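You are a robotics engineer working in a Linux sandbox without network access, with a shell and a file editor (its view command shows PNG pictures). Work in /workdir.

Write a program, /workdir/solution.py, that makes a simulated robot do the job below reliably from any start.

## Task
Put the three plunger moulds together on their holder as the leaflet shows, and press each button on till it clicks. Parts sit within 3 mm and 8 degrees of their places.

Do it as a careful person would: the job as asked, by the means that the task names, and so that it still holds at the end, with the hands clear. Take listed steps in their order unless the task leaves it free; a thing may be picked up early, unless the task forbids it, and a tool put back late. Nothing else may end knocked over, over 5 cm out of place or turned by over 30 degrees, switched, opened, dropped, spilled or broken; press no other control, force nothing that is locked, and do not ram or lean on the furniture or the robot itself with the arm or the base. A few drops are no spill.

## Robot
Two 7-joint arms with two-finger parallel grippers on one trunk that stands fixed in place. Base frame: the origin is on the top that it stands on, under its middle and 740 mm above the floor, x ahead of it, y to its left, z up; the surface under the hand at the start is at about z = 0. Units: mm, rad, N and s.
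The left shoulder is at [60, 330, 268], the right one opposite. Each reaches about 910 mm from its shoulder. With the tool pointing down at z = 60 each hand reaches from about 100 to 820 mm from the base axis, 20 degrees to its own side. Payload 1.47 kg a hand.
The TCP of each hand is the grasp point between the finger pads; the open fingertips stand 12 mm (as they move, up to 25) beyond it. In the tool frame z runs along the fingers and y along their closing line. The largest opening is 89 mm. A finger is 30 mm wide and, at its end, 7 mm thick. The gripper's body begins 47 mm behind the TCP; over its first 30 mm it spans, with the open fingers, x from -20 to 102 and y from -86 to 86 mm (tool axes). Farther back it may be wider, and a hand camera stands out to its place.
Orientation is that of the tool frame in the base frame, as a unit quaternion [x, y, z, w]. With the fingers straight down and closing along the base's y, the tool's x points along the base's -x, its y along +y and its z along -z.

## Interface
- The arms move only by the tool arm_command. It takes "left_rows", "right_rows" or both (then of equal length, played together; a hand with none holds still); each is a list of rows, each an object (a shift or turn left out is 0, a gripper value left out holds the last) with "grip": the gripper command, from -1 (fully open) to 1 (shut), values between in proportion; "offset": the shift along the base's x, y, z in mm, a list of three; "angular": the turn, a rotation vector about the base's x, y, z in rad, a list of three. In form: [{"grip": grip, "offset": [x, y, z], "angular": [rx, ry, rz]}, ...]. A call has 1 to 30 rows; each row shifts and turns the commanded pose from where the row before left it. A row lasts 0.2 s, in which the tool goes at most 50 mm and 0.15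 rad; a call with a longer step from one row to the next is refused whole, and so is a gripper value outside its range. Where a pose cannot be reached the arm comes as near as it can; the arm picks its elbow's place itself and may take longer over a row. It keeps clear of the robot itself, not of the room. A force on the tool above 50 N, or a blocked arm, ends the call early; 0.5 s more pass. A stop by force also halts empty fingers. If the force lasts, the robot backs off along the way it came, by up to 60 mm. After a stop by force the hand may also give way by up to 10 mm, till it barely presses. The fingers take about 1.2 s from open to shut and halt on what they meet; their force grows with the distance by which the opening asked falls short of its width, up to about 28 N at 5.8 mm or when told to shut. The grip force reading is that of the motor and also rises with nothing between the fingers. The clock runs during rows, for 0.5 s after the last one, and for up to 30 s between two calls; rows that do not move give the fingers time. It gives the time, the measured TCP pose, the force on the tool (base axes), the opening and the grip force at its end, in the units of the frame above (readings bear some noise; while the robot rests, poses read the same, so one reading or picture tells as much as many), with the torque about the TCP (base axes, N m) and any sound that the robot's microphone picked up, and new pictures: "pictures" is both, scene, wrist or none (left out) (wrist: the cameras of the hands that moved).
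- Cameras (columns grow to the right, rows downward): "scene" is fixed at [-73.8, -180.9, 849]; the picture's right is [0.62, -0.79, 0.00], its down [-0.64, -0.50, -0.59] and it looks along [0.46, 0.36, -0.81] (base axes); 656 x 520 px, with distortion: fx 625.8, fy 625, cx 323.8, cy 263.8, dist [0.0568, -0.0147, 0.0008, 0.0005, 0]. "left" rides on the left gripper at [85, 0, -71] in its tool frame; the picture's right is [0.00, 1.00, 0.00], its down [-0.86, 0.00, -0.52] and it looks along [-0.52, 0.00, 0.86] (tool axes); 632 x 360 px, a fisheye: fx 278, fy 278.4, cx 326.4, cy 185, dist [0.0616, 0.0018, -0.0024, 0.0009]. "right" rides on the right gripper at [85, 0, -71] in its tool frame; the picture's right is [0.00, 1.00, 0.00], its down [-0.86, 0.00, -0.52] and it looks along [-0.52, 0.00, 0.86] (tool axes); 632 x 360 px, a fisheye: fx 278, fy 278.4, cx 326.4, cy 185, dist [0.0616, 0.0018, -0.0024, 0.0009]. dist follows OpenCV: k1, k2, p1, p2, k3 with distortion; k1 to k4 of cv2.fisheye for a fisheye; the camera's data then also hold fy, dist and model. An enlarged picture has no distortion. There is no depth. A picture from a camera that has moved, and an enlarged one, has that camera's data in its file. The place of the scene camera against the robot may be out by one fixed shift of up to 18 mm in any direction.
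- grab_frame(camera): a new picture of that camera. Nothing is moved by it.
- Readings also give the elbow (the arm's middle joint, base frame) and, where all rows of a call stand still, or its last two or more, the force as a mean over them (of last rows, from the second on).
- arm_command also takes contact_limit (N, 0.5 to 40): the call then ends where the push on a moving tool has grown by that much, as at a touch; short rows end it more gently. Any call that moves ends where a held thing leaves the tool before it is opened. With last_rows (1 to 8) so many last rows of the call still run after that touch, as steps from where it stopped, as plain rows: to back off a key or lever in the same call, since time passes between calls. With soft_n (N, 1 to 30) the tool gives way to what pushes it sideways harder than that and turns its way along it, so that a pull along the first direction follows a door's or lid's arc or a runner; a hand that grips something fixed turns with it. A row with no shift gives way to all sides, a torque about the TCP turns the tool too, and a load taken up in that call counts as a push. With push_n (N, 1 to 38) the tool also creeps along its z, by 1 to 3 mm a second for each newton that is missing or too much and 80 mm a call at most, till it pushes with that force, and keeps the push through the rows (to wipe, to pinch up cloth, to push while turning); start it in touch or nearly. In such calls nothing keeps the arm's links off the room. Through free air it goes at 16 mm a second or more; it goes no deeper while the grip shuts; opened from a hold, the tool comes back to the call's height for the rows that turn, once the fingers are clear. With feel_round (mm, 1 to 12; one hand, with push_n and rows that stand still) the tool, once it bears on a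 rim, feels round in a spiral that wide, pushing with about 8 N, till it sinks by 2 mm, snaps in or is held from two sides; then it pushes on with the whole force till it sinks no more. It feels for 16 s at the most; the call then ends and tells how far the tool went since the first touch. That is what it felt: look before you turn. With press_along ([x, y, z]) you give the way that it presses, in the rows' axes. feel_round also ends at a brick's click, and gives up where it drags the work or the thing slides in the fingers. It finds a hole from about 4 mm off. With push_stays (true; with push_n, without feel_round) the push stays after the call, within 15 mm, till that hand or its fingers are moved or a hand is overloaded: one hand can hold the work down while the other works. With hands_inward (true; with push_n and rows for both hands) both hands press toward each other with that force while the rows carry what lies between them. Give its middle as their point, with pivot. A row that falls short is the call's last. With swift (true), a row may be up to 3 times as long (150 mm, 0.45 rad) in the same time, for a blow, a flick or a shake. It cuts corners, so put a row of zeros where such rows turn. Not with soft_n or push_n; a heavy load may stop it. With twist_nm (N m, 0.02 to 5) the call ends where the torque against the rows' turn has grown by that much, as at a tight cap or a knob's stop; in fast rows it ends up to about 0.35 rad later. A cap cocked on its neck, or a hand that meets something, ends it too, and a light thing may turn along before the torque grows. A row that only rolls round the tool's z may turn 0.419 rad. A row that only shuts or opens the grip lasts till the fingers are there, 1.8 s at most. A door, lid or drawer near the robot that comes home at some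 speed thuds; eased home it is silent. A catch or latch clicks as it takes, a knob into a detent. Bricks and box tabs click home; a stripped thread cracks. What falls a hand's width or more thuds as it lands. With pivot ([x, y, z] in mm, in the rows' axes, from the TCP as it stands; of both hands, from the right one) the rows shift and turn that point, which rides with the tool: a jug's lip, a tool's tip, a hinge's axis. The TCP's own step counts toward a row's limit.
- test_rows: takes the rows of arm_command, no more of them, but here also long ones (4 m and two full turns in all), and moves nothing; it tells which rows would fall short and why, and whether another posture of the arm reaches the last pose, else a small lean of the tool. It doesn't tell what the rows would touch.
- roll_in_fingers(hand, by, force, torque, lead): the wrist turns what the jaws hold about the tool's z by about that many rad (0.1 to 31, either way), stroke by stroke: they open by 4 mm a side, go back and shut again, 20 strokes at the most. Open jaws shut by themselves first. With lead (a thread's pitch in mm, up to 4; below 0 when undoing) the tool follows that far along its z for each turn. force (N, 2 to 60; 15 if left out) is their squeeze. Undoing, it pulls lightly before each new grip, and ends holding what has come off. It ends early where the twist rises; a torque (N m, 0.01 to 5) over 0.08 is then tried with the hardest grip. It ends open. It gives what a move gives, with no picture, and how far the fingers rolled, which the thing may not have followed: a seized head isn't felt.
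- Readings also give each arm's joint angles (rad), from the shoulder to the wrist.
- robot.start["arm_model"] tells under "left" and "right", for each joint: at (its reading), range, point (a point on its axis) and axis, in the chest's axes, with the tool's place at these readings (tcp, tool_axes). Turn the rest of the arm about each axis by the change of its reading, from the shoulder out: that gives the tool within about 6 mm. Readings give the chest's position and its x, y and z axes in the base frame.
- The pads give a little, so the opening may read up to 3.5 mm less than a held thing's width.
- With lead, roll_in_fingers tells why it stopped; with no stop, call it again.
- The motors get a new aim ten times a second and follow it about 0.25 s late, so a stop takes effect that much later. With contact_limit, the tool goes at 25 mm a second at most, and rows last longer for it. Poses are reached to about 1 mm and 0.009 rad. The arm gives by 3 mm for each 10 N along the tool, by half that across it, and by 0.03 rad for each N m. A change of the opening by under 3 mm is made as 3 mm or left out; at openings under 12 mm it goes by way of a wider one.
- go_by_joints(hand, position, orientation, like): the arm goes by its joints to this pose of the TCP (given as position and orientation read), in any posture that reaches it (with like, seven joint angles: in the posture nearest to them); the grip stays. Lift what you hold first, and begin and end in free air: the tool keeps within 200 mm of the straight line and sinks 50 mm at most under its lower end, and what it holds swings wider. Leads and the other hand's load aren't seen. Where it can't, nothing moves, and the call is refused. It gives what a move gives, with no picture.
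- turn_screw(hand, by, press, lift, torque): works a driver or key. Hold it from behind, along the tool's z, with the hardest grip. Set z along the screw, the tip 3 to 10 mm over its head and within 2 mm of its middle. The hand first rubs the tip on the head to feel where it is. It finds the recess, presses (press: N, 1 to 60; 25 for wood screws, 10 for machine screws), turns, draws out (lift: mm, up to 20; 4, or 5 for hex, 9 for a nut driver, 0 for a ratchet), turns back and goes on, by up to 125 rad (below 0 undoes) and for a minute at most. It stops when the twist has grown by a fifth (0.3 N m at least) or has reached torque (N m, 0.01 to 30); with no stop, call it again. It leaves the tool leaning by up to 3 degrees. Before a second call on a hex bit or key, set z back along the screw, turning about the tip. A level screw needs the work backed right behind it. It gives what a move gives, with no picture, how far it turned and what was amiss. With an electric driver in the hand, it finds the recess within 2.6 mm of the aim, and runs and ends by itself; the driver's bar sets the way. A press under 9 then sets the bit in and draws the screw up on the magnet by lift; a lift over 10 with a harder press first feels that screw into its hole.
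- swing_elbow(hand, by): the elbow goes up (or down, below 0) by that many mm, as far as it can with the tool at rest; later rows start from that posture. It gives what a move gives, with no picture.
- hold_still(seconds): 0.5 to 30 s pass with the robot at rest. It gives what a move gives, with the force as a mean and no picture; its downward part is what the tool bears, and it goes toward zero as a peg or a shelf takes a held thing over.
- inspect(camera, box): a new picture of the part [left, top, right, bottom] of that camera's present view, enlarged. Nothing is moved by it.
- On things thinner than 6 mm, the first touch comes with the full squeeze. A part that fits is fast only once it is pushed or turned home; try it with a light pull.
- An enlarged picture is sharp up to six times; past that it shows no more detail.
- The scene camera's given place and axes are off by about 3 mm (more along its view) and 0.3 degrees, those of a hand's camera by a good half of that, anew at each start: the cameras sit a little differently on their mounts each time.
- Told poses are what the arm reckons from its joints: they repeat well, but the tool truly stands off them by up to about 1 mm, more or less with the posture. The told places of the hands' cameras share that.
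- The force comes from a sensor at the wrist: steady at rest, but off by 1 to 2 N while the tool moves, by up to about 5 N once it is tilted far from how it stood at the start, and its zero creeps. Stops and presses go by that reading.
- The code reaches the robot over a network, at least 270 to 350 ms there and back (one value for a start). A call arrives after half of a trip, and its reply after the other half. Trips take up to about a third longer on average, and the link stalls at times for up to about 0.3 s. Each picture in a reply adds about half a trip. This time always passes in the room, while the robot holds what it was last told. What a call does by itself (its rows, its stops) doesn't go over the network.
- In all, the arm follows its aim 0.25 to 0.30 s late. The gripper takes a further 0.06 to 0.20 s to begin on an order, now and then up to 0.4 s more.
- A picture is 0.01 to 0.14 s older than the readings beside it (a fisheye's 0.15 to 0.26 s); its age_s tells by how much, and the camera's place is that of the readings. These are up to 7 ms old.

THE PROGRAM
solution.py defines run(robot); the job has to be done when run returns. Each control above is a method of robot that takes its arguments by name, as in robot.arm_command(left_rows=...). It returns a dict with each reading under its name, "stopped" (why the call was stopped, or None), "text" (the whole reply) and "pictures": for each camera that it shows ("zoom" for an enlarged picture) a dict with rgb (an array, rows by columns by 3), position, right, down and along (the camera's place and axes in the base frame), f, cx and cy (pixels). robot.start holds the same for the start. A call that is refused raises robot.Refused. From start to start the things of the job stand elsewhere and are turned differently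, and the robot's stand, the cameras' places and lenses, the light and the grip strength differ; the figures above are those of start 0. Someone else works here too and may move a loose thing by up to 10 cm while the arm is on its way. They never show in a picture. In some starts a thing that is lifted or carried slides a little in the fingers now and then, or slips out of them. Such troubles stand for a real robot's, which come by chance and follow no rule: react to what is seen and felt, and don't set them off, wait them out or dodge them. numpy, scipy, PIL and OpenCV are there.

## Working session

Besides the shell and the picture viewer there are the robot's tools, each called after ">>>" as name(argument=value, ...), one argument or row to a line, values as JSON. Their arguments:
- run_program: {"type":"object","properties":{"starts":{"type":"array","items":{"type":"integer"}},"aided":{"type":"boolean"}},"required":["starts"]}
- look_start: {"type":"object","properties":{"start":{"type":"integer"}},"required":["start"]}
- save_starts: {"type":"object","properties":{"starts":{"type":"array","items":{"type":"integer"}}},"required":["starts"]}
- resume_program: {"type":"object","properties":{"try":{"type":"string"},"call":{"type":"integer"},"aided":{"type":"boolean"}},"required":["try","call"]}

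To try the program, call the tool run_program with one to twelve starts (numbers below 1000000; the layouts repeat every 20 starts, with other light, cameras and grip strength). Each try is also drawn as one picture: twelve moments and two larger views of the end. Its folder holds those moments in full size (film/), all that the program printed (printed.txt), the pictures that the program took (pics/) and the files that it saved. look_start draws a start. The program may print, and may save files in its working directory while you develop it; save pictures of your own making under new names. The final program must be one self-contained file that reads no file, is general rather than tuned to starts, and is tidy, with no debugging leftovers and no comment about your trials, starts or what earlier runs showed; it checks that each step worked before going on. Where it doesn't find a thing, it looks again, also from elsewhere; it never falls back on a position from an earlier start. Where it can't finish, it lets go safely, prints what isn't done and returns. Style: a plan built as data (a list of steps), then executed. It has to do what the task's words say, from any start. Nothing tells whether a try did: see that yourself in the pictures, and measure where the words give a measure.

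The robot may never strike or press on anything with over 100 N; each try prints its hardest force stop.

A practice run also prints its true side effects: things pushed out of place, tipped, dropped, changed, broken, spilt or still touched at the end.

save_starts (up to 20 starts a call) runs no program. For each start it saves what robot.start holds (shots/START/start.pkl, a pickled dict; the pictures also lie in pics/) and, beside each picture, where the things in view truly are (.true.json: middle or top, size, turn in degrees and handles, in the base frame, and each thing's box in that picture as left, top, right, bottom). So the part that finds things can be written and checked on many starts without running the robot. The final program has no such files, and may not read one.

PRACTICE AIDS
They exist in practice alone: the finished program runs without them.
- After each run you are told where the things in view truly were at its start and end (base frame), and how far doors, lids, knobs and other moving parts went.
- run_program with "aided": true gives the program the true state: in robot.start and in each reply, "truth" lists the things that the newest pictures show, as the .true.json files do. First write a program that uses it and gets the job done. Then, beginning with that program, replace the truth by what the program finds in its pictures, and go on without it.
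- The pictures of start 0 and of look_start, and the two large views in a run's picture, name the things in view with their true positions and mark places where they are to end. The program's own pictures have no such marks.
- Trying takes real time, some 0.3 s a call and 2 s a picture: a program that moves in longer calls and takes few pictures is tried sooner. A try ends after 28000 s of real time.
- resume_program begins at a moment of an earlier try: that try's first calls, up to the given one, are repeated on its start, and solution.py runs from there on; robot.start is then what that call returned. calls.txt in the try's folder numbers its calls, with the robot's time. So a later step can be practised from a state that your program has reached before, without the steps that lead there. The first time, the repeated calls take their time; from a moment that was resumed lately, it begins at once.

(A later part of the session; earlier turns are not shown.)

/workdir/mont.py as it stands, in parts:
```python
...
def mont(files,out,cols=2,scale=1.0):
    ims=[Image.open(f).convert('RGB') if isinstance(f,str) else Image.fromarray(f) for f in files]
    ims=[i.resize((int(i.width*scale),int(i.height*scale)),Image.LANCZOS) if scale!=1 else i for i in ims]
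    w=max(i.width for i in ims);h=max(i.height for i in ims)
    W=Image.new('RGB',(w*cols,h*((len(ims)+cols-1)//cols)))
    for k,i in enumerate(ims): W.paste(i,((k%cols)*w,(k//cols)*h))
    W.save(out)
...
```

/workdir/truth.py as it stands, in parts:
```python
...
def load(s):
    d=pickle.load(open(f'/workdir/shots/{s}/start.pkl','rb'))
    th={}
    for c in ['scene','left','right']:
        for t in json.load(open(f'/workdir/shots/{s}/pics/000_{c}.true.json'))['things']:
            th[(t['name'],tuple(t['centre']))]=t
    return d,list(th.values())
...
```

>>> run_program(
  starts=[30,31,32,33,34,35,36,37,38,39],
  aided=true,
)

```text
start 30: the program ran to its end; ended at 42 s after 19 calls; force stops 0; side effects: none; picture: runs/008_start30/film.png
truly, at the start (base frame, mm): round stamp middle [407.0, 107.0, 32.0], turned -62.0 degrees; round mould cup middle [407.0, -222.0, 15.0], turned -36.0 degrees; mould spring middle [479.0, 296.0, 10.0], turned -93.0 degrees; square stamp middle [263.0, -88.0, 32.0], turned 28.0 degrees; square mould cup middle [237.0, -3.0, 15.0], turned 19.0 degrees; mould spring middle [381.0, 248.0, 10.0], turned -122.0 degrees; hexagon stamp middle [358.0, 304.0, 32.0], turned 24.0 degrees; hexagon mould cup middle [419.0, -56.0, 15.0], turned 114.0 degrees; mould spring middle [228.0, -202.0, 10.0], turned 41.0 degrees; mould button middle [157.0, -35.0, 8.0], turned -80.0 degrees; mould button middle [160.0, 163.0, 8.0], turned -69.0 degrees; mould button middle [434.0, 185.0, 8.0], turned -175.0 degrees; leaflet middle [622.0, 40.0, 133.0], turned -90.0 degrees; press barrel middle [433.0, -340.0, 44.0], turned -90.0 degrees; press die middle [343.0, -290.0, 4.0], turned -90.0 degrees; press die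 middle [343.0, -365.0, 4.0], turned -90.0 degrees
truly, at the end (base frame, mm): round stamp middle [407.0, 107.0, 32.0], turned -62.0 degrees; round mould cup middle [407.0, -222.0, 15.0], turned -36.0 degrees; mould spring middle [479.0, 296.0, 10.0], turned -93.0 degrees; square stamp middle [263.0, -88.0, 32.0], turned 28.0 degrees; square mould cup middle [237.0, -3.0, 15.0], turned 19.0 degrees; mould spring middle [381.0, 248.0, 10.0], turned -122.0 degrees; hexagon stamp middle [358.0, 304.0, 32.0], turned 24.0 degrees; hexagon mould cup middle [419.0, -56.0, 15.0], turned 114.0 degrees; mould spring middle [228.0, -202.0, 10.0], turned 41.0 degrees; mould button middle [157.0, -35.0, 8.0], turned -80.0 degrees; mould button middle [160.0, 163.0, 8.0], turned -69.0 degrees; mould button middle [434.0, 185.0, 8.0], turned -175.0 degrees; press die middle [343.0, -290.0, 4.0], turned -90.0 degrees; press die middle [258.0, -290.0, 4.0], turned -90.0 degrees; press barrel middle [433.0, -340.0, 44.0], turned -90.0 degrees; press die middle [343.0, -365.0, 4.0], turned -90.0 degrees
{'left': (np.float64(-8.297206394984272), np.float64(0.11459140623779263), [-0.96, -0.241, 0.738, 2.183, 0.178, 1.143, 2.833]), 'right': (np.float64(-4.299642850123092), np.float64(0.0), [0.007, 0.206, 0.504, 1.733, -0.106, 1.229, -2.604])}
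right 400 -380 320 -180 True [400.2, -378.7, 319.6] [-0.49 -0.48  0.27  2.22  0.13  1.39 -0.27] 5.3
left 330 480 230 -270 True [331.8, 480.2, 229.2] [-0.23 -0.58 -0.24  2.55 -0.14  1.16 -1.95] 13.8
left 330 260 230 -270 True [330.4, 259.3, 230.1] [-0.   -0.7   0.22  2.62  0.15  1.21 -1.46] 16.3
left 330 260 230 -90 True [330.9, 259.8, 230.1] [-0.75 -1.    0.76  2.58  0.62  1.44  1.21] 22.3
left 330 480 230 -90 True [329.9, 479.8, 229.6] [-1.09 -0.65  0.5   2.54  0.32  1.21  0.77] 24.7
left 330 570 300 -140 True [330.6, 569.9, 299.8] [-1.   -0.41  0.22  2.22  0.1   1.32 -0.11] 27.4
right 330 -130 230 -270 True [330.9, -129.3, 229.1] [-0.58 -0.9   0.95  2.42  0.7   1.41  1.58] 30.7
right 330 50 230 -270 True [330.9, 51.1, 230.0] [-0.8  -0.83  1.38  1.98  0.82  1.43  1.92] 33.0
right 330 50 230 -90 True [330.3, 50.5, 229.1] [-0.56 -0.05  1.49  2.04  0.05  1.11 -0.66] 38.9
right 330 -130 230 -90 True [329.9, -129.6, 229.6] [-0.18 -0.62  0.7   2.46  0.42  1.21 -1.31] 41.2

start 31: the program ran to its end; ended at 37 s after 18 calls; force stops 0; side effects: none; picture: runs/008_start31/film.png
truly, at the start (base frame, mm): round stamp middle [289.0, -145.0, 32.0], turned 85.0 degrees; round mould cup middle [279.0, 109.0, 15.0], turned -165.0 degrees; mould spring middle [232.0, 136.0, 10.0], turned 176.0 degrees; square stamp middle [481.0, 117.0, 32.0], turned -6.0 degrees; square mould cup middle [394.0, -174.0, 15.0], turned -154.0 degrees; mould spring middle [334.0, 312.0, 10.0], turned 157.0 degrees; hexagon stamp middle [465.0, 237.0, 32.0], turned 157.0 degrees; hexagon mould cup middle [188.0, -23.0, 15.0], turned 128.0 degrees; mould spring middle [440.0, -67.0, 10.0], turned -140.0 degrees; mould button middle [193.0, 43.0, 8.0], turned -154.0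 degrees; mould button middle [221.0, -97.0, 8.0], turned 158.0 degrees; mould button middle [427.0, -21.0, 8.0], turned 104.0 degrees; leaflet middle [617.0, 7.0, 133.0], turned -90.0 degrees; press barrel middle [433.0, -340.0, 44.0], turned -90.0 degrees; press die middle [343.0, -290.0, 4.0], turned -90.0 degrees; press die middle [258.0, -290.0, 4.0], turned -90.0 degrees
truly, at the end (base frame, mm): round stamp middle [289.0, -145.0, 32.0], turned 85.0 degrees; round mould cup middle [279.0, 109.0, 15.0], turned -165.0 degrees; mould spring middle [232.0, 136.0, 10.0], turned 176.0 degrees; square stamp middle [481.0, 117.0, 32.0], turned -6.0 degrees; square mould cup middle [394.0, -174.0, 15.0], turned -154.0 degrees; mould spring middle [334.0, 312.0, 10.0], turned 157.0 degrees; hexagon stamp middle [465.0, 237.0, 32.0], turned 157.0 degrees; hexagon mould cup middle [188.0, -23.0, 15.0], turned 128.0 degrees; mould spring middle [440.0, -67.0, 10.0], turned -140.0 degrees; mould button middle [193.0, 43.0, 8.0], turned -154.0 degrees; mould button middle [221.0, -97.0, 8.0], turned 158.0 degrees; mould button middle [427.0, -21.0, 8.0], turned 104.0 degrees; press die middle [343.0, -290.0, 4.0], turned -90.0 degrees; press die middle [258.0, -290.0, 4.0], turned -90.0 degrees; press barrel middle [433.0, -340.0, 44.0], turned -90.0 degrees; press die middle [343.0, -365.0, 4.0], turned -90.0 degrees
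{'left': (np.float64(-352.0946870062651), np.float64(-360.11447692961326), [0.618, -0.496, -0.297, 2.26, -0.141, 1.361, -2.758]), 'right': (np.float64(-0.07865952386421782), np.float64(0.11459152082900914), [0.562, -0.103, -0.061, 2.126, -0.007, 1.117, -2.641])}
right 400 -380 320 -180 True [400.3, -379.0, 320.9] [-0.09 -0.46 -0.04  2.21 -0.02  1.39 -0.12] 5.3
left 330 480 230 -270 True [329.2, 480.4, 229.5] [ 0.   -0.63 -0.44  2.54 -0.27  1.19 -1.82] 8.7
left 330 260 230 -270 True [328.8, 259.1, 229.6] [ 0.25 -0.69  0.01  2.63  0.    1.2  -1.31] 11.2
left 330 260 230 -90 True [329.4, 259.7, 229.7] [-0.52 -0.86  0.62  2.6   0.47  1.33  1.37] 17.1
left 330 480 230 -90 True [329.8, 479.2, 229.8] [-0.81 -0.58  0.26  2.55  0.16  1.17  0.92] 20.2
left 330 570 300 -140 True [329.6, 569.7, 299.5] [-0.7  -0.4  -0.02  2.23 -0.    1.32 -0.02] 22.9
right 330 -130 230 -270 True [330.6, -129.2, 230.6] [-0.2  -0.62  0.72  2.45  0.42  1.22  1.83] 26.4
right 330 50 230 -270 True [329.9, 50.7, 231.5] [-0.57 -0.12  1.48  2.04  0.13  1.12  2.42] 28.5
right 330 50 230 -90 True [331.4, 50.5, 230.3] [-0.23 -0.02  1.17  2.04  0.02  1.11 -0.64] 34.4
right 330 -130 230 -90 True [330.1, -129.4, 230.8] [-0.14 -0.6   0.66  2.46  0.38  1.2  -1.28] 36.7

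start 32: the program ran to its end; ended at 38 s after 18 calls; force stops 0; side effects: none; picture: runs/008_start32/film.png
truly, at the start (base frame, mm): round stamp middle [192.0, 79.0, 32.0], turned -36.0 degrees; round mould cup middle [241.0, 7.0, 15.0], turned -97.0 degrees; mould spring middle [257.0, 121.0, 10.0], turned 162.0 degrees; square stamp middle [331.0, 237.0, 32.0], turned 168.0 degrees; square mould cup middle [387.0, -196.0, 15.0], turned 109.0 degrees; mould spring middle [489.0, 99.0, 10.0], turned 86.0 degrees; hexagon stamp middle [237.0, -194.0, 32.0], turned 151.0 degrees; hexagon mould cup middle [429.0, 76.0, 15.0], turned 60.0 degrees; mould spring middle [274.0, 69.0, 10.0], turned 104.0 degrees; mould button middle [418.0, -46.0, 8.0], turned 67.0 degrees; mould button middle [202.0, -71.0, 8.0], turned 15.0 degrees; mould button middle [289.0, -94.0, 8.0], turned -72.0 degrees; leaflet middle [622.0, 40.0, 133.0], turned -90.0 degrees; press die middle [343.0, -290.0, 4.0], turned -90.0 degrees; press barrel middle [433.0, -340.0, 44.0], turned -90.0 degrees; press die middle [258.0, -290.0, 4.0], turned -90.0 degrees
truly, at the end (base frame, mm): round stamp middle [192.0, 79.0, 32.0], turned -36.0 degrees; round mould cup middle [241.0, 7.0, 15.0], turned -97.0 degrees; mould spring middle [257.0, 121.0, 10.0], turned 162.0 degrees; square stamp middle [331.0, 237.0, 32.0], turned 168.0 degrees; square mould cup middle [387.0, -196.0, 15.0], turned 109.0 degrees; mould spring middle [489.0, 99.0, 10.0], turned 86.0 degrees; hexagon stamp middle [237.0, -194.0, 32.0], turned 151.0 degrees; hexagon mould cup middle [429.0, 76.0, 15.0], turned 60.0 degrees; mould spring middle [274.0, 69.0, 10.0], turned 104.0 degrees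; mould button middle [418.0, -46.0, 8.0], turned 67.0 degrees; mould button middle [202.0, -71.0, 8.0], turned 15.0 degrees; mould button middle [289.0, -94.0, 8.0], turned -72.0 degrees; press die middle [343.0, -290.0, 4.0], turned -90.0 degrees; press die middle [258.0, -290.0, 4.0], turned -90.0 degrees; press barrel middle [433.0, -340.0, 44.0], turned -90.0 degrees; press die middle [343.0, -365.0, 4.0], turned -90.0 degrees
{'left': (np.float64(-330.74684429872934), np.float64(-359.88540859376224), [1.436, -0.738, -0.815, 2.155, -0.513, 1.546, -2.356]), 'right': (np.float64(-1.5322764313036146), np.float64(0.0), [0.77, -0.262, -0.112, 2.122, -0.03, 1.279, -2.471])}
right 400 -380 320 -180 True [400.0, -380.5, 321.3] [-0.03 -0.46 -0.09  2.22 -0.04  1.39 -0.1 ] 5.3
left 330 480 230 -270 True [329.2, 480.3, 229.9] [ 0.61 -0.95 -0.86  2.49 -0.66  1.43 -1.44] 8.6
left 330 260 230 -270 True [329.2, 259.5, 230.5] [ 0.87 -0.79 -0.5   2.61 -0.36  1.28 -0.96] 11.1
left 330 260 230 -90 True [329.9, 260.2, 230.9] [ 0.1  -0.7   0.13  2.62  0.09  1.21  1.74] 17.0
left 330 480 230 -90 True [329.6, 479.6, 230.3] [-0.12 -0.6  -0.33  2.54 -0.2   1.18  1.25] 20.2
left 330 570 300 -140 True [330.8, 570.2, 300.8] [ 0.04 -0.51 -0.61  2.21 -0.29  1.36  0.24] 22.9
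right 330 -130 230 -270 True [329.8, -131.0, 230.8] [-0.15 -0.6   0.67  2.45  0.39  1.21  1.86] 26.2
right 330 50 230 -270 True [330.0, 49.7, 231.6] [-0.35 -0.04  1.29  2.04  0.04  1.11  2.5 ] 28.5
right 330 50 230 -90 True [330.8, 48.9, 231.0] [-0.13 -0.02  1.08  2.05  0.02  1.11 -0.64] 34.6
right 330 -130 230 -90 True [331.1, -130.7, 230.8] [-0.09 -0.57  0.62  2.46  0.35  1.19 -1.25] 37.5

start 33: the program ran to its end; ended at 44 s after 19 calls; force stops 0; side effects: none; picture: runs/008_start33/film.png
truly, at the start (base frame, mm): round stamp middle [335.0, 254.0, 32.0], turned 155.0 degrees; round mould cup middle [170.0, 48.0, 15.0], turned 64.0 degrees; mould spring middle [131.0, 251.0, 10.0], turned 175.0 degrees; square stamp middle [414.0, 30.0, 32.0], turned 61.0 degrees; square mould cup middle [400.0, -204.0, 15.0], turned 99.0 degrees; mould spring middle [306.0, 316.0, 10.0], turned -80.0 degrees; hexagon stamp middle [187.0, 124.0, 32.0], turned -38.0 degrees; hexagon mould cup middle [268.0, 82.0, 15.0], turned -85.0 degrees; mould spring middle [395.0, 208.0, 10.0], turned -60.0 degrees; mould button middle [242.0, 8.0, 8.0], turned -21.0 degrees; mould button middle [255.0, 138.0, 8.0], turned 2.0 degrees; mould button middle [222.0, -57.0, 8.0], turned 35.0 degrees; leaflet middle [584.0, 113.0, 133.0], turned -88.0 degrees; press barrel middle [433.0, -340.0, 44.0], turned -90.0 degrees; press die middle [343.0, -290.0, 4.0], turned -90.0 degrees
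truly, at the end (base frame, mm): round stamp middle [335.0, 254.0, 32.0], turned 155.0 degrees; round mould cup middle [170.0, 48.0, 15.0], turned 64.0 degrees; mould spring middle [131.0, 251.0, 10.0], turned 175.0 degrees; square stamp middle [414.0, 30.0, 32.0], turned 61.0 degrees; square mould cup middle [400.0, -204.0, 15.0], turned 99.0 degrees; mould spring middle [306.0, 316.0, 10.0], turned -80.0 degrees; hexagon stamp middle [187.0, 124.0, 32.0], turned -38.0 degrees; hexagon mould cup middle [268.0, 82.0, 15.0], turned -85.0 degrees; mould spring middle [395.0, 208.0, 10.0], turned -60.0 degrees; mould button middle [242.0, 8.0, 8.0], turned -21.0 degrees; mould button middle [255.0, 138.0, 8.0], turned 2.0 degrees; mould button middle [222.0, -57.0, 8.0], turned 35.0 degrees; press die middle [343.0, -290.0, 4.0], turned -90.0 degrees; press die middle [258.0, -290.0, 4.0], turned -90.0 degrees; press barrel middle [433.0, -340.0, 44.0], turned -90.0 degrees; press die middle [343.0, -365.0, 4.0], turned -90.0 degrees
{'left': (np.float64(-4.375463820300496), np.float64(0.0), [-0.686, -0.218, 0.398, 2.217, 0.093, 1.127, 2.806]), 'right': (np.float64(-0.713121463538414), np.float64(0.0), [0.504, 0.106, 0.166, 1.682, -0.017, 1.354, -2.468])}
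right 400 -380 320 -180 True [400.2, -380.2, 320.9] [-0.12 -0.46 -0.03  2.21 -0.01  1.39 -0.14] 5.3
left 330 480 230 -270 True [328.5, 480.1, 230.3] [-0.02 -0.63 -0.42  2.54 -0.26  1.19 -1.84] 13.9
left 330 260 230 -270 True [329.7, 260.8, 230.7] [ 0.22 -0.69  0.02  2.62  0.02  1.2  -1.33] 17.1
left 330 260 230 -90 True [329.3, 259.5, 230.6] [-0.54 -0.88  0.63  2.6   0.48  1.34  1.35] 23.9
left 330 480 230 -90 True [328.9, 480.1, 230.6] [-0.83 -0.59  0.28  2.55  0.17  1.17  0.9 ] 26.4
left 330 570 300 -140 True [329.4, 570.4, 300.7] [-0.73 -0.4   0.    2.22  0.    1.32 -0.04] 29.4
right 330 -130 230 -270 True [331.1, -130.9, 230.3] [-0.22 -0.62  0.73  2.44  0.43  1.23  1.83] 32.7
right 330 50 230 -270 True [329.7, 49.8, 231.4] [-0.59 -0.2   1.48  2.04  0.22  1.13  2.36] 35.3
right 330 50 230 -90 True [330.8, 49.2, 231.0] [-0.25 -0.03  1.19  2.05  0.03  1.11 -0.65] 41.2
right 330 -130 230 -90 True [329.3, -130.5, 230.7] [-0.13 -0.6   0.66  2.46  0.38  1.2  -1.28] 43.4

start 34: the program ran to its end; ended at 45 s after 19 calls; force stops 0; side effects: none; picture: runs/008_start34/film.png
truly, at the start (base frame, mm): round stamp middle [121.0, 115.0, 32.0], turned 161.0 degrees; round mould cup middle [469.0, 26.0, 15.0], turned -95.0 degrees; mould spring middle [201.0, 192.0, 10.0], turned -22.0 degrees; square stamp middle [407.0, 311.0, 32.0], turned 146.0 degrees; square mould cup middle [272.0, -118.0, 15.0], turned -14.0 degrees; mould spring middle [69.0, 210.0, 10.0], turned -87.0 degrees; hexagon stamp middle [238.0, 366.0, 32.0], turned -110.0 degrees; hexagon mould cup middle [250.0, 153.0, 15.0], turned -91.0 degrees; mould spring middle [431.0, 212.0, 10.0], turned -113.0 degrees; mould button middle [246.0, 281.0, 8.0], turned -120.0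 degrees; mould button middle [214.0, 30.0, 8.0], turned 111.0 degrees; mould button middle [482.0, 80.0, 8.0], turned 97.0 degrees; leaflet middle [624.0, 113.0, 133.0], turned -91.0 degrees; press barrel middle [433.0, -290.0, 44.0], turned -90.0 degrees; press die middle [343.0, -240.0, 4.0], turned -90.0 degrees; press die middle [258.0, -240.0, 4.0], turned -90.0 degrees
truly, at the end (base frame, mm): round stamp middle [121.0, 115.0, 32.0], turned 161.0 degrees; round mould cup middle [469.0, 26.0, 15.0], turned -95.0 degrees; mould spring middle [201.0, 192.0, 10.0], turned -22.0 degrees; square stamp middle [407.0, 311.0, 32.0], turned 146.0 degrees; square mould cup middle [272.0, -118.0, 15.0], turned -14.0 degrees; mould spring middle [69.0, 210.0, 10.0], turned -87.0 degrees; hexagon stamp middle [238.0, 366.0, 32.0], turned -110.0 degrees; hexagon mould cup middle [250.0, 153.0, 15.0], turned -91.0 degrees; mould spring middle [431.0, 212.0, 10.0], turned -113.0 degrees; mould button middle [246.0, 281.0, 8.0], turned -120.0 degrees; mould button middle [214.0, 30.0, 8.0], turned 111.0 degrees; mould button middle [482.0, 80.0, 8.0], turned 97.0 degrees; press die middle [343.0, -240.0, 4.0], turned -90.0 degrees; press die middle [258.0, -240.0, 4.0], turned -90.0 degrees; press barrel middle [433.0, -290.0, 44.0], turned -90.0 degrees; press die middle [343.0, -315.0, 4.0], turned -90.0 degrees
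{'left': (np.float64(-5.018367106519207), np.float64(0.11459106246550732), [-0.864, -0.403, 0.227, 2.08, 0.091, 1.452, 2.478]), 'right': (np.float64(-5.687888469860411), np.float64(0.11459152082898072), [0.298, 0.403, 0.398, 1.503, -0.161, 1.267, -2.426])}
right 400 -380 320 -180 True [399.5, -379.5, 318.6] [-0.24 -0.47  0.08  2.22  0.03  1.38 -0.18] 5.3
left 330 480 230 -270 True [330.4, 479.3, 228.6] [ 0.09 -0.65 -0.51  2.54 -0.32  1.21 -1.78] 13.9
left 330 260 230 -270 True [330.6, 260.5, 229.5] [ 0.32 -0.68 -0.06  2.62 -0.04  1.2  -1.28] 17.0
left 330 260 230 -90 True [330.7, 260.5, 229.7] [-0.44 -0.82  0.56  2.61  0.41  1.29  1.42] 23.7
left 330 480 230 -90 True [330.3, 480.2, 229.8] [-0.72 -0.57  0.18  2.55  0.11  1.16  0.96] 26.2
left 330 570 300 -140 True [330.3, 570.1, 300.1] [-0.61 -0.4  -0.09  2.23 -0.04  1.31  0.01] 28.9
right 330 -130 230 -270 True [330.2, -130.4, 228.8] [-0.35 -0.71  0.83  2.44  0.52  1.27  1.74] 32.1
right 330 50 230 -270 True [330.8, 49.7, 229.4] [-0.7  -0.48  1.46  2.02  0.51  1.22  2.13] 35.2
right 330 50 230 -90 True [330.1, 50.1, 229.5] [-0.33 -0.03  1.27  2.05  0.03  1.11 -0.64] 41.9
right 330 -130 230 -90 True [329.5, -130.5, 229.0] [-0.15 -0.61  0.68  2.46  0.4   1.2  -1.3 ] 44.4

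start 35: the program ran to its end; ended at 37 s after 18 calls; force stops 0; side effects: none; picture: runs/008_start35/film.png
truly, at the start (base frame, mm): round stamp middle [239.0, 192.0, 32.0], turned -1.0 degrees; round mould cup middle [433.0, 45.0, 15.0], turned -172.0 degrees; mould spring middle [122.0, -107.0, 10.0], turned 172.0 degrees; square stamp middle [197.0, 117.0, 32.0], turned -124.0 degrees; square mould cup middle [63.0, -98.0, 15.0], turned -44.0 degrees; mould spring middle [292.0, -91.0, 10.0], turned -34.0 degrees; hexagon stamp middle [235.0, -163.0, 32.0], turned 177.0 degrees; hexagon mould cup middle [299.0, -231.0, 15.0], turned 3.0 degrees; mould spring middle [456.0, 135.0, 10.0], turned -110.0 degrees; mould button middle [254.0, 80.0, 8.0], turned 75.0 degrees; mould button middle [341.0, -148.0, 8.0], turned -64.0 degrees; mould button middle [410.0, -92.0, 8.0], turned -91.0 degrees; leaflet middle [608.0, 48.0, 133.0], turned -91.0 degrees; press barrel middle [433.0, -340.0, 44.0], turned -90.0 degrees; press die middle [343.0, -290.0, 4.0], turned -90.0 degrees; press die middle [258.0, -290.0, 4.0], turned -90.0 degrees
truly, at the end (base frame, mm): round stamp middle [239.0, 192.0, 32.0], turned -1.0 degrees; round mould cup middle [433.0, 45.0, 15.0], turned -172.0 degrees; mould spring middle [122.0, -107.0, 10.0], turned 172.0 degrees; square stamp middle [197.0, 117.0, 32.0], turned -124.0 degrees; square mould cup middle [63.0, -98.0, 15.0], turned -44.0 degrees; mould spring middle [292.0, -91.0, 10.0], turned -34.0 degrees; hexagon stamp middle [235.0, -163.0, 32.0], turned 177.0 degrees; hexagon mould cup middle [299.0, -231.0, 15.0], turned 3.0 degrees; mould spring middle [456.0, 135.0, 10.0], turned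 -110.0 degrees; mould button middle [254.0, 80.0, 8.0], turned 75.0 degrees; mould button middle [341.0, -148.0, 8.0], turned -64.0 degrees; mould button middle [410.0, -92.0, 8.0], turned -91.0 degrees; press die middle [343.0, -290.0, 4.0], turned -90.0 degrees; press die middle [258.0, -290.0, 4.0], turned -90.0 degrees; press barrel middle [433.0, -340.0, 44.0], turned -90.0 degrees; press die middle [343.0, -365.0, 4.0], turned -90.0 degrees
{'left': (np.float64(-322.1409416212539), np.float64(-360.0), [1.379, -0.956, -0.742, 2.232, -0.59, 1.695, -2.33]), 'right': (np.float64(-1.9223055329853764), np.float64(-0.11459152082898072), [0.803, -0.262, -0.136, 1.983, -0.035, 1.419, -2.463])}
right 400 -380 320 -180 True [399.6, -380.2, 318.9] [-0.   -0.47 -0.12  2.22 -0.05  1.38 -0.09] 5.3
left 330 480 230 -270 True [329.9, 480.6, 229.7] [ 0.67 -1.01 -0.89  2.49 -0.72  1.47 -1.4 ] 8.5
left 330 260 230 -270 True [329.8, 259.9, 229.6] [ 0.93 -0.82 -0.55  2.61 -0.41  1.29 -0.92] 10.9
left 330 260 230 -90 True [330.7, 260.3, 230.3] [ 0.19 -0.68  0.05  2.62  0.04  1.2   1.79] 16.8
left 330 480 230 -90 True [331.0, 479.3, 230.4] [-0.05 -0.61 -0.39  2.54 -0.24  1.18  1.29] 19.9
left 330 570 300 -140 True [330.7, 570.7, 300.6] [ 0.15 -0.55 -0.69  2.21 -0.35  1.38  0.3 ] 22.7
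right 330 -130 230 -270 True [330.2, -130.4, 229.3] [-0.11 -0.59  0.65  2.46  0.36  1.19  1.88] 25.9
right 330 50 230 -270 True [330.5, 49.7, 229.5] [-0.25 -0.03  1.19  2.05  0.03  1.1   2.5 ] 28.4
right 330 50 230 -90 True [330.7, 49.4, 229.2] [-0.1  -0.02  1.04  2.05  0.01  1.1  -0.63] 34.2
right 330 -130 230 -90 True [330.1, -130.8, 229.4] [-0.08 -0.57  0.62  2.46  0.34  1.19 -1.24] 36.5

start 36: the program ran to its end; ended at 37 s after 18 calls; force stops 0; side effects: none; picture: runs/008_start36/film.png
truly, at the start (base frame, mm): round stamp middle [425.0, 48.0, 32.0], turned 103.0 degrees; round mould cup middle [258.0, 24.0, 15.0], turned 32.0 degrees; mould spring middle [429.0, 117.0, 10.0], turned -149.0 degrees; square stamp middle [454.0, 173.0, 32.0], turned -3.0 degrees; square mould cup middle [134.0, 6.0, 15.0], turned 137.0 degrees; mould spring middle [290.0, 191.0, 10.0], turned 167.0 degrees; hexagon stamp middle [142.0, 124.0, 32.0], turned 98.0 degrees; hexagon mould cup middle [425.0, -38.0, 15.0], turned 77.0 degrees; mould spring middle [354.0, 233.0, 10.0], turned -120.0 degrees; mould button middle [315.0, 255.0, 8.0], turned 1.0 degrees; mould button middle [176.0, -126.0, 8.0], turned -65.0 degrees; mould button middle [308.0, -112.0, 8.0], turned 155.0 degrees; leaflet middle [622.0, 40.0, 133.0], turned -90.0 degrees; press barrel middle [433.0, -340.0, 44.0], turned -90.0 degrees; press die middle [343.0, -290.0, 4.0], turned -90.0 degrees
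truly, at the end (base frame, mm): round stamp middle [425.0, 48.0, 32.0], turned 103.0 degrees; round mould cup middle [258.0, 24.0, 15.0], turned 32.0 degrees; mould spring middle [429.0, 117.0, 10.0], turned -149.0 degrees; square stamp middle [454.0, 173.0, 32.0], turned -3.0 degrees; square mould cup middle [134.0, 6.0, 15.0], turned 137.0 degrees; mould spring middle [290.0, 191.0, 10.0], turned 167.0 degrees; hexagon stamp middle [142.0, 124.0, 32.0], turned 98.0 degrees; hexagon mould cup middle [425.0, -38.0, 15.0], turned 77.0 degrees; mould spring middle [354.0, 233.0, 10.0], turned -120.0 degrees; mould button middle [315.0, 255.0, 8.0], turned 1.0 degrees; mould button middle [176.0, -126.0, 8.0], turned -65.0 degrees; mould button middle [308.0, -112.0, 8.0], turned 155.0 degrees; press die middle [343.0, -290.0, 4.0], turned -90.0 degrees; press die middle [258.0, -290.0, 4.0], turned -90.0 degrees; press barrel middle [433.0, -340.0, 44.0], turned -90.0 degrees; press die middle [343.0, -365.0, 4.0], turned -90.0 degrees
{'left': (np.float64(-334.42869701820507), np.float64(-360.0), [0.983, -0.789, -0.555, 2.234, -0.384, 1.613, -2.588]), 'right': (np.float64(-4.536957423017299), np.float64(-0.11459152082900914), [0.258, 0.288, 0.421, 1.482, -0.119, 1.398, -2.457])}
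right 400 -380 320 -180 True [400.4, -380.7, 319.0] [-0.29 -0.47  0.11  2.22  0.06  1.38 -0.2 ] 5.4
left 330 480 230 -270 True [330.5, 480.2, 230.0] [ 0.36 -0.76 -0.71  2.52 -0.49  1.29 -1.62] 8.6
left 330 260 230 -270 True [330.5, 258.8, 229.9] [ 0.57 -0.7  -0.26  2.62 -0.18  1.22 -1.14] 11.2
left 330 260 230 -90 True [330.8, 259.7, 229.8] [-0.16 -0.72  0.35  2.61  0.24  1.23  1.59] 17.2
left 330 480 230 -90 True [329.9, 480.2, 230.0] [-0.43 -0.56 -0.07  2.54 -0.04  1.16  1.1 ] 19.7
left 330 570 300 -140 True [330.2, 569.8, 299.6] [-0.3  -0.43 -0.35  2.22 -0.14  1.33  0.11] 22.5
right 330 -130 230 -270 True [331.2, -130.2, 228.4] [-0.42 -0.76  0.87  2.44  0.57  1.3   1.69] 25.8
right 330 50 230 -270 True [330.6, 49.5, 229.8] [-0.73 -0.58  1.44  2.01  0.6   1.27  2.06] 28.1
right 330 50 230 -90 True [330.6, 49.2, 229.8] [-0.39 -0.04  1.32  2.05  0.04  1.11 -0.65] 34.1
right 330 -130 230 -90 True [330.6, -130.2, 229.5] [-0.17 -0.61  0.69  2.46  0.4   1.2  -1.3 ] 36.4

start 37: the program ran to its end; ended at 39 s after 18 calls; force stops 0; side effects: none; picture: runs/008_start37/film.png
truly, at the start (base frame, mm): round stamp middle [249.0, 173.0, 32.0], turned -14.0 degrees; round mould cup middle [448.0, -44.0, 15.0], turned 64.0 degrees; mould spring middle [475.0, 266.0, 10.0], turned -174.0 degrees; square stamp middle [303.0, 215.0, 32.0], turned -20.0 degrees; square mould cup middle [218.0, -168.0, 15.0], turned -9.0 degrees; mould spring middle [295.0, 305.0, 10.0], turned -33.0 degrees; hexagon stamp middle [167.0, 75.0, 32.0], turned -53.0 degrees; hexagon mould cup middle [414.0, -212.0, 15.0], turned 94.0 degrees; mould spring middle [345.0, 315.0, 10.0], turned -101.0 degrees; mould button middle [475.0, -159.0, 8.0], turned 120.0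 degrees; mould button middle [275.0, -74.0, 8.0], turned -29.0 degrees; mould button middle [389.0, 196.0, 8.0], turned -147.0 degrees; leaflet middle [622.0, 40.0, 133.0], turned -90.0 degrees; press barrel middle [433.0, -340.0, 44.0], turned -90.0 degrees; press die middle [343.0, -290.0, 4.0], turned -90.0 degrees; press die middle [258.0, -290.0, 4.0], turned -90.0 degrees
truly, at the end (base frame, mm): round stamp middle [249.0, 173.0, 32.0], turned -14.0 degrees; round mould cup middle [448.0, -44.0, 15.0], turned 64.0 degrees; mould spring middle [475.0, 266.0, 10.0], turned -174.0 degrees; square stamp middle [303.0, 215.0, 32.0], turned -20.0 degrees; square mould cup middle [218.0, -168.0, 15.0], turned -9.0 degrees; mould spring middle [295.0, 305.0, 10.0], turned -33.0 degrees; hexagon stamp middle [167.0, 75.0, 32.0], turned -53.0 degrees; hexagon mould cup middle [414.0, -212.0, 15.0], turned 94.0 degrees; mould spring middle [345.0, 315.0, 10.0], turned -101.0 degrees; mould button middle [475.0, -159.0, 8.0], turned 120.0 degrees; mould button middle [275.0, -74.0, 8.0], turned -29.0 degrees; mould button middle [389.0, 196.0, 8.0], turned -147.0 degrees; press die middle [343.0, -290.0, 4.0], turned -90.0 degrees; press die middle [258.0, -290.0, 4.0], turned -90.0 degrees; press barrel middle [433.0, -340.0, 44.0], turned -90.0 degrees; press die middle [343.0, -365.0, 4.0], turned -90.0 degrees
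{'left': (np.float64(-321.3608703759252), np.float64(-360.0), [1.388, -0.963, -0.724, 2.197, -0.583, 1.735, -2.328]), 'right': (np.float64(0.1381590239984689), np.float64(0.11459152082898072), [0.506, -0.051, 0.028, 2.068, 0.002, 1.124, -2.609])}
right 400 -380 320 -180 True [398.6, -380.6, 319.1] [-0.13 -0.46 -0.01  2.22 -0.01  1.38 -0.14] 5.4
left 330 480 230 -270 True [330.2, 479.1, 229.8] [ 0.7  -1.02 -0.9   2.48 -0.73  1.49 -1.37] 8.6
left 330 260 230 -270 True [331.0, 259.8, 230.2] [ 0.96 -0.82 -0.57  2.6  -0.42  1.3  -0.9 ] 11.8
left 330 260 230 -90 True [330.7, 259.9, 230.1] [ 0.2  -0.68  0.04  2.62  0.03  1.2   1.8 ] 18.6
left 330 480 230 -90 True [330.9, 479.1, 230.2] [-0.04 -0.61 -0.4   2.54 -0.24  1.19  1.29] 21.9
left 330 570 300 -140 True [330.3, 569.4, 300.4] [ 0.18 -0.56 -0.71  2.21 -0.36  1.39  0.31] 24.6
right 330 -130 230 -270 True [330.0, -131.1, 228.6] [-0.24 -0.64  0.74  2.45  0.44  1.23  1.81] 27.9
right 330 50 230 -270 True [329.9, 50.0, 230.0] [-0.63 -0.26  1.49  2.04  0.29  1.14  2.3 ] 30.5
right 330 50 230 -90 True [330.0, 49.6, 229.0] [-0.25 -0.02  1.19  2.05  0.02  1.11 -0.64] 36.5
right 330 -130 230 -90 True [329.9, -130.3, 230.4] [-0.14 -0.6   0.67  2.46  0.38  1.2  -1.28] 38.8

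start 38: the program ran to its end; ended at 43 s after 19 calls; force stops 0; side effects: none; picture: runs/008_start38/film.png
truly, at the start (base frame, mm): round stamp middle [422.0, 32.0, 32.0], turned -71.0 degrees; round mould cup middle [406.0, 159.0, 15.0], turned 8.0 degrees; mould spring middle [202.0, 157.0, 10.0], turned -15.0 degrees; square stamp middle [372.0, 296.0, 32.0], turned 54.0 degrees; square mould cup middle [423.0, -83.0, 15.0], turned -37.0 degrees; mould spring middle [443.0, 79.0, 10.0], turned -147.0 degrees; hexagon stamp middle [183.0, 284.0, 32.0], turned 135.0 degrees; hexagon mould cup middle [349.0, -169.0, 15.0], turned -90.0 degrees; mould spring middle [432.0, -168.0, 10.0], turned -40.0 degrees; mould button middle [308.0, -69.0, 8.0], turned 46.0 degrees; mould button middle [455.0, 122.0, 8.0], turned -4.0 degrees; mould button middle [467.0, 197.0, 8.0], turned 49.0 degrees; leaflet middle [611.0, 32.0, 133.0], turned -92.0 degrees; press die middle [343.0, -240.0, 4.0], turned -90.0 degrees; press barrel middle [433.0, -290.0, 44.0], turned -90.0 degrees; press die middle [258.0, -240.0, 4.0], turned -90.0 degrees
truly, at the end (base frame, mm): round stamp middle [422.0, 32.0, 32.0], turned -71.0 degrees; round mould cup middle [406.0, 159.0, 15.0], turned 8.0 degrees; mould spring middle [202.0, 157.0, 10.0], turned -15.0 degrees; square stamp middle [372.0, 296.0, 32.0], turned 54.0 degrees; square mould cup middle [423.0, -83.0, 15.0], turned -37.0 degrees; mould spring middle [443.0, 79.0, 10.0], turned -147.0 degrees; hexagon stamp middle [183.0, 284.0, 32.0], turned 135.0 degrees; hexagon mould cup middle [349.0, -169.0, 15.0], turned -90.0 degrees; mould spring middle [432.0, -168.0, 10.0], turned -40.0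 degrees; mould button middle [308.0, -69.0, 8.0], turned 46.0 degrees; mould button middle [455.0, 122.0, 8.0], turned -4.0 degrees; mould button middle [467.0, 197.0, 8.0], turned 49.0 degrees; press die middle [343.0, -240.0, 4.0], turned -90.0 degrees; press die middle [258.0, -240.0, 4.0], turned -90.0 degrees; press barrel middle [433.0, -290.0, 44.0], turned -90.0 degrees; press die middle [343.0, -315.0, 4.0], turned -90.0 degrees
{'left': (np.float64(-12.741010518839857), np.float64(0.0), [-1.223, -0.354, 0.778, 2.128, 0.257, 1.279, 2.59]), 'right': (np.float64(1.040192223258316), np.float64(0.0), [0.524, -0.112, 0.204, 1.962, 0.021, 1.286, -2.421])}
right 400 -380 320 -180 True [399.6, -381.2, 320.8] [-0.21 -0.46  0.04  2.21  0.02  1.39 -0.17] 5.3
left 330 480 230 -270 True [329.6, 478.3, 231.5] [-0.34 -0.58 -0.14  2.55 -0.08  1.16 -2.  ] 13.8
left 330 260 230 -270 True [328.9, 258.4, 231.0] [-0.09 -0.72  0.3   2.62  0.2   1.23 -1.5 ] 16.2
left 330 260 230 -90 True [328.8, 258.7, 230.7] [-0.85 -1.09  0.8   2.57  0.7   1.52  1.13] 22.1
left 330 480 230 -90 True [330.6, 478.7, 231.1] [-1.22 -0.7   0.6   2.53  0.4   1.24  0.7 ] 25.3
left 330 570 300 -140 True [329.3, 569.4, 301.2] [-1.16 -0.43  0.35  2.22  0.15  1.34 -0.17] 28.8
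right 330 -130 230 -270 True [330.1, -130.1, 230.3] [-0.33 -0.69  0.81  2.44  0.5   1.27  1.75] 32.1
right 330 50 230 -270 True [329.8, 49.8, 230.8] [-0.68 -0.43  1.47  2.03  0.46  1.2   2.17] 34.5
right 330 50 230 -90 True [330.2, 50.0, 230.0] [-0.31 -0.02  1.25  2.04  0.02  1.11 -0.64] 40.4
right 330 -130 230 -90 True [330.1, -130.3, 229.8] [-0.16 -0.6   0.68  2.46  0.39  1.21 -1.29] 42.8

start 39: the program ran to its end; ended at 44 s after 19 calls; force stops 0; side effects: none; picture: runs/008_start39/film.png
truly, at the start (base frame, mm): round stamp middle [455.0, 77.0, 32.0], turned -152.0 degrees; round mould cup middle [445.0, 171.0, 15.0], turned -155.0 degrees; mould spring middle [477.0, 22.0, 10.0], turned -148.0 degrees; square stamp middle [108.0, 159.0, 32.0], turned 118.0 degrees; square mould cup middle [217.0, 18.0, 15.0], turned 71.0 degrees; mould spring middle [318.0, 257.0, 10.0], turned 32.0 degrees; hexagon stamp middle [376.0, 249.0, 32.0], turned 31.0 degrees; hexagon mould cup middle [183.0, -151.0, 15.0], turned 95.0 degrees; mould spring middle [423.0, -7.0, 10.0], turned 82.0 degrees; mould button middle [209.0, 112.0, 8.0], turned -115.0 degrees; mould button middle [434.0, 264.0, 8.0], turned -149.0 degrees; mould button middle [365.0, 378.0, 8.0], turned 172.0 degrees; leaflet middle [622.0, 90.0, 133.0], turned -90.0 degrees; press barrel middle [433.0, -290.0, 44.0], turned -90.0 degrees; press die middle [343.0, -240.0, 4.0], turned -90.0 degrees; press die middle [258.0, -240.0, 4.0], turned -90.0 degrees
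truly, at the end (base frame, mm): round stamp middle [455.0, 77.0, 32.0], turned -152.0 degrees; round mould cup middle [445.0, 171.0, 15.0], turned -155.0 degrees; mould spring middle [477.0, 22.0, 10.0], turned -148.0 degrees; square stamp middle [108.0, 159.0, 32.0], turned 118.0 degrees; square mould cup middle [217.0, 18.0, 15.0], turned 71.0 degrees; mould spring middle [318.0, 257.0, 10.0], turned 32.0 degrees; hexagon stamp middle [376.0, 249.0, 32.0], turned 31.0 degrees; hexagon mould cup middle [183.0, -151.0, 15.0], turned 95.0 degrees; mould spring middle [423.0, -7.0, 10.0], turned 82.0 degrees; mould button middle [209.0, 112.0, 8.0], turned -115.0 degrees; mould button middle [434.0, 264.0, 8.0], turned -149.0 degrees; mould button middle [365.0, 378.0, 8.0], turned 172.0 degrees; press die middle [343.0, -240.0, 4.0], turned -90.0 degrees; press die middle [258.0, -240.0, 4.0], turned -90.0 degrees; press barrel middle [433.0, -290.0, 44.0], turned -90.0 degrees; press die middle [343.0, -315.0, 4.0], turned -90.0 degrees
{'left': (np.float64(-12.004325575352567), np.float64(0.0), [-1.445, -0.291, 1.0, 1.92, 0.25, 1.388, 2.632]), 'right': (np.float64(-1.4633114405195613), np.float64(0.0), [0.604, 0.236, 0.152, 1.688, -0.037, 1.222, -2.377])}
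right 400 -380 320 -180 True [399.5, -380.9, 320.7] [-0.03 -0.47 -0.09  2.22 -0.04  1.39 -0.1 ] 5.4
left 330 480 230 -270 True [328.6, 479.8, 229.8] [-0.49 -0.57 -0.01  2.55 -0.    1.16 -2.08] 14.0
left 330 260 230 -270 True [329.3, 259.3, 229.5] [-0.24 -0.75  0.41  2.62  0.29  1.25 -1.59] 16.6
left 330 260 230 -90 True [329.4, 259.4, 229.9] [-0.95 -1.19  0.84  2.56  0.77  1.6   1.05] 22.6
left 330 480 230 -90 True [330.0, 479.3, 230.3] [-1.36 -0.77  0.7   2.52  0.49  1.29  0.61] 25.9
left 330 570 300 -140 True [329.5, 569.5, 300.3] [-1.31 -0.46  0.47  2.22  0.21  1.34 -0.23] 28.9
right 330 -130 230 -270 True [330.1, -130.1, 230.5] [-0.14 -0.6   0.67  2.46  0.39  1.2   1.86] 32.2
right 330 50 230 -270 True [330.1, 50.0, 231.3] [-0.33 -0.03  1.28  2.04  0.04  1.11  2.5 ] 34.8
right 330 50 230 -90 True [329.8, 50.2, 230.9] [-0.12 -0.02  1.07  2.05  0.02  1.11 -0.64] 40.9
right 330 -130 230 -90 True [329.0, -129.9, 230.9] [-0.09 -0.58  0.63  2.46  0.36  1.19 -1.26] 43.4
```

```bash
cd /workdir && cat > dev/data.py <<'E'
import pickle,glob,sys
sys.path.insert(0,'/workdir')
def views(l):
    return pickle.load(open(glob.glob(f'/workdir/runs/00[78]_start{20+l}/views.pkl')[0],'rb'))
E
python -c "
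import sys;sys.path.insert(0,'dev')
from data import *;from mont import mont
V=views(0);print([(v['rgb'].shape,v['f']) for v in V]);mont([v['rgb'] for v in V],'pics/a.png',2)
for l in range(20): V=views(l);print(l,V[0]['rgb'].shape,V[0]['f'],V[4]['rgb'].shape,V[4]['f'],V[0].get('model'))
"
```

```text
[((360, 632, 3), 278.0), ((360, 632, 3), 278.0), ((360, 632, 3), 278.0), ((360, 632, 3), 278.0), ((360, 632, 3), 278.0), ((360, 632, 3), 278.0), ((360, 632, 3), 278.0), ((360, 632, 3), 278.0)]
0 (360, 632, 3) 278.0 (360, 632, 3) 278.0 fisheye
1 (360, 632, 3) 278.0 (360, 632, 3) 278.0 fisheye
2 (360, 632, 3) 278.0 (360, 632, 3) 278.0 fisheye
3 (360, 632, 3) 278.0 (360, 632, 3) 278.0 fisheye
4 (360, 632, 3) 278.0 (360, 632, 3) 278.0 fisheye
5 (360, 632, 3) 278.0 (360, 632, 3) 278.0 fisheye
6 (360, 632, 3) 278.0 (360, 632, 3) 278.0 fisheye
7 (360, 632, 3) 278.0 (360, 632, 3) 278.0 fisheye
8 (360, 632, 3) 278.0 (360, 632, 3) 278.0 fisheye
9 (360, 632, 3) 278.0 (360, 632, 3) 278.0 fisheye
10 (360, 632, 3) 278.0 (360, 632, 3) 278.0 fisheye
11 (360, 632, 3) 278.0 (360, 632, 3) 278.0 fisheye
12 (360, 632, 3) 278.0 (360, 632, 3) 278.0 fisheye
13 (360, 632, 3) 278.0 (360, 632, 3) 278.0 fisheye
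14 (360, 632, 3) 278.0 (360, 632, 3) 278.0 fisheye
15 (360, 632, 3) 278.0 (360, 632, 3) 278.0 fisheye
16 (360, 632, 3) 278.0 (360, 632, 3) 278.0 fisheye
17 (360, 632, 3) 278.0 (360, 632, 3) 278.0 fisheye
18 (360, 632, 3) 278.0 (360, 632, 3) 278.0 fisheye
19 (360, 632, 3) 278.0 (360, 632, 3) 278.0 fisheye
```

View /workdir/pics/a.png

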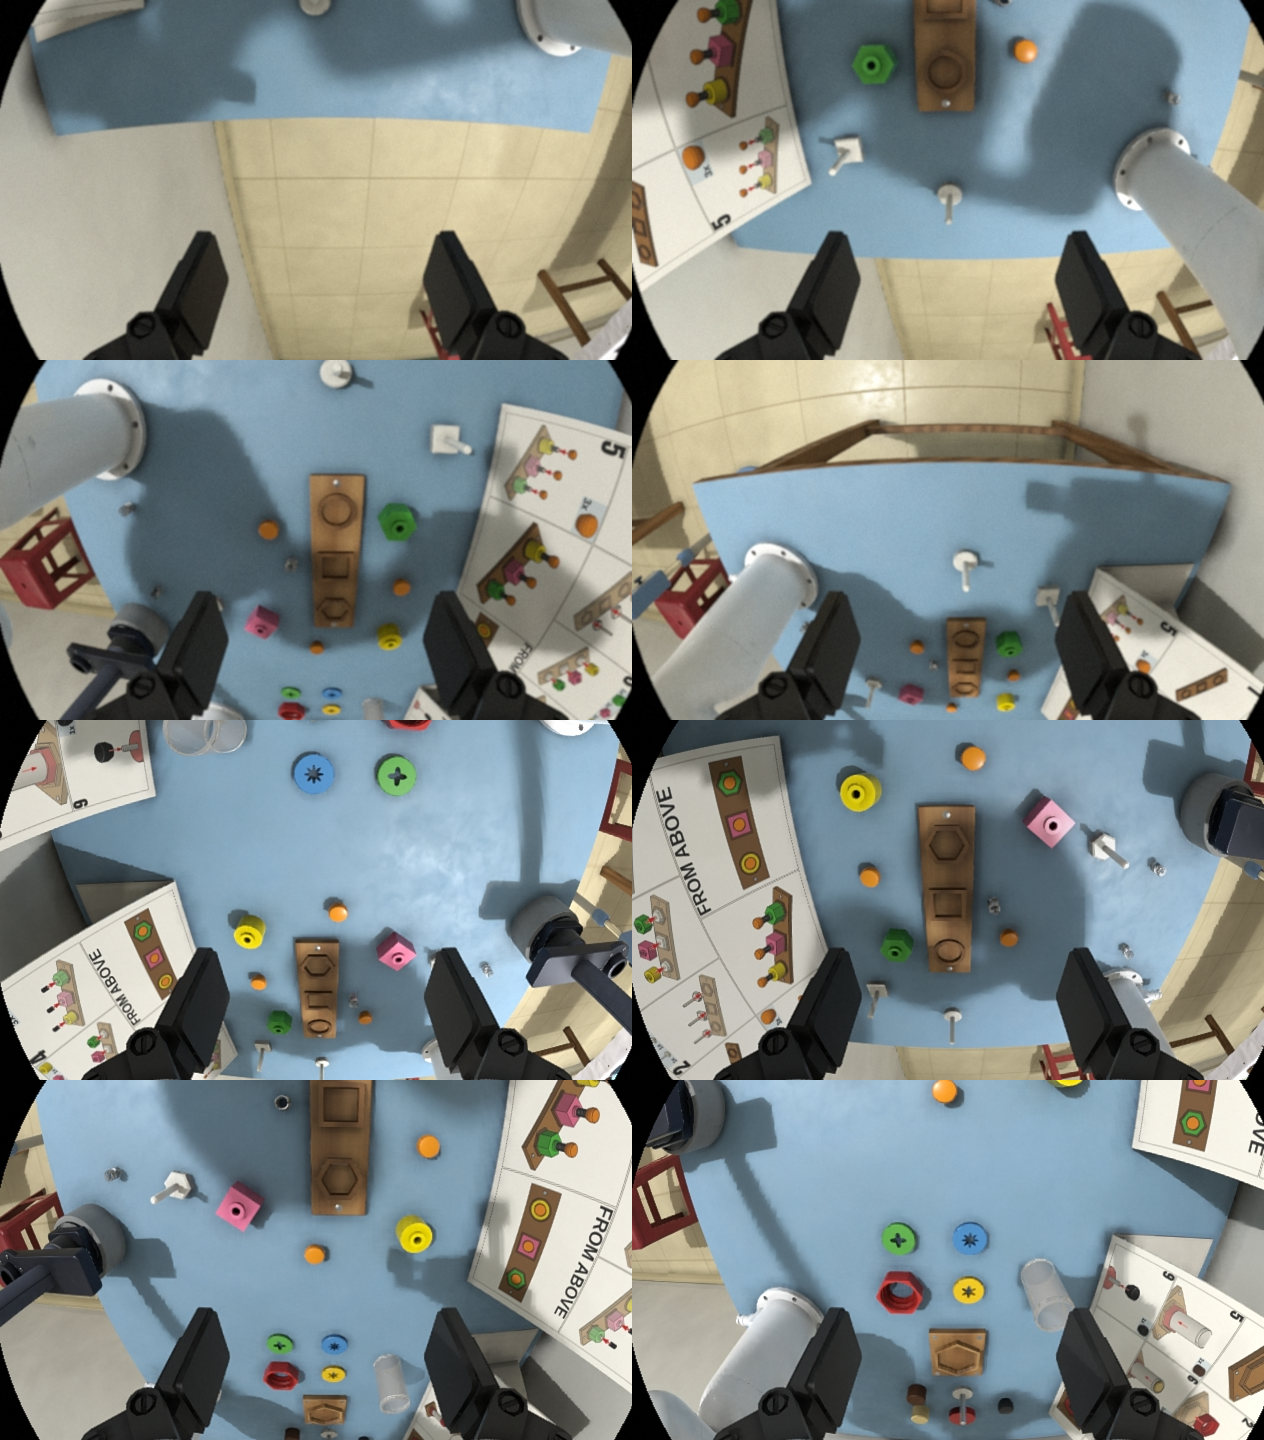

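```bash
cd /workdir && python -c "
import sys;sys.path.insert(0,'dev')
from data import *;from mont import mont
mont([views(l)[2 if l in (0,4,8) else 5]['rgb'] for l in range(20)],'pics/a.png',4,0.75)
"
```

```text
(no output)
```

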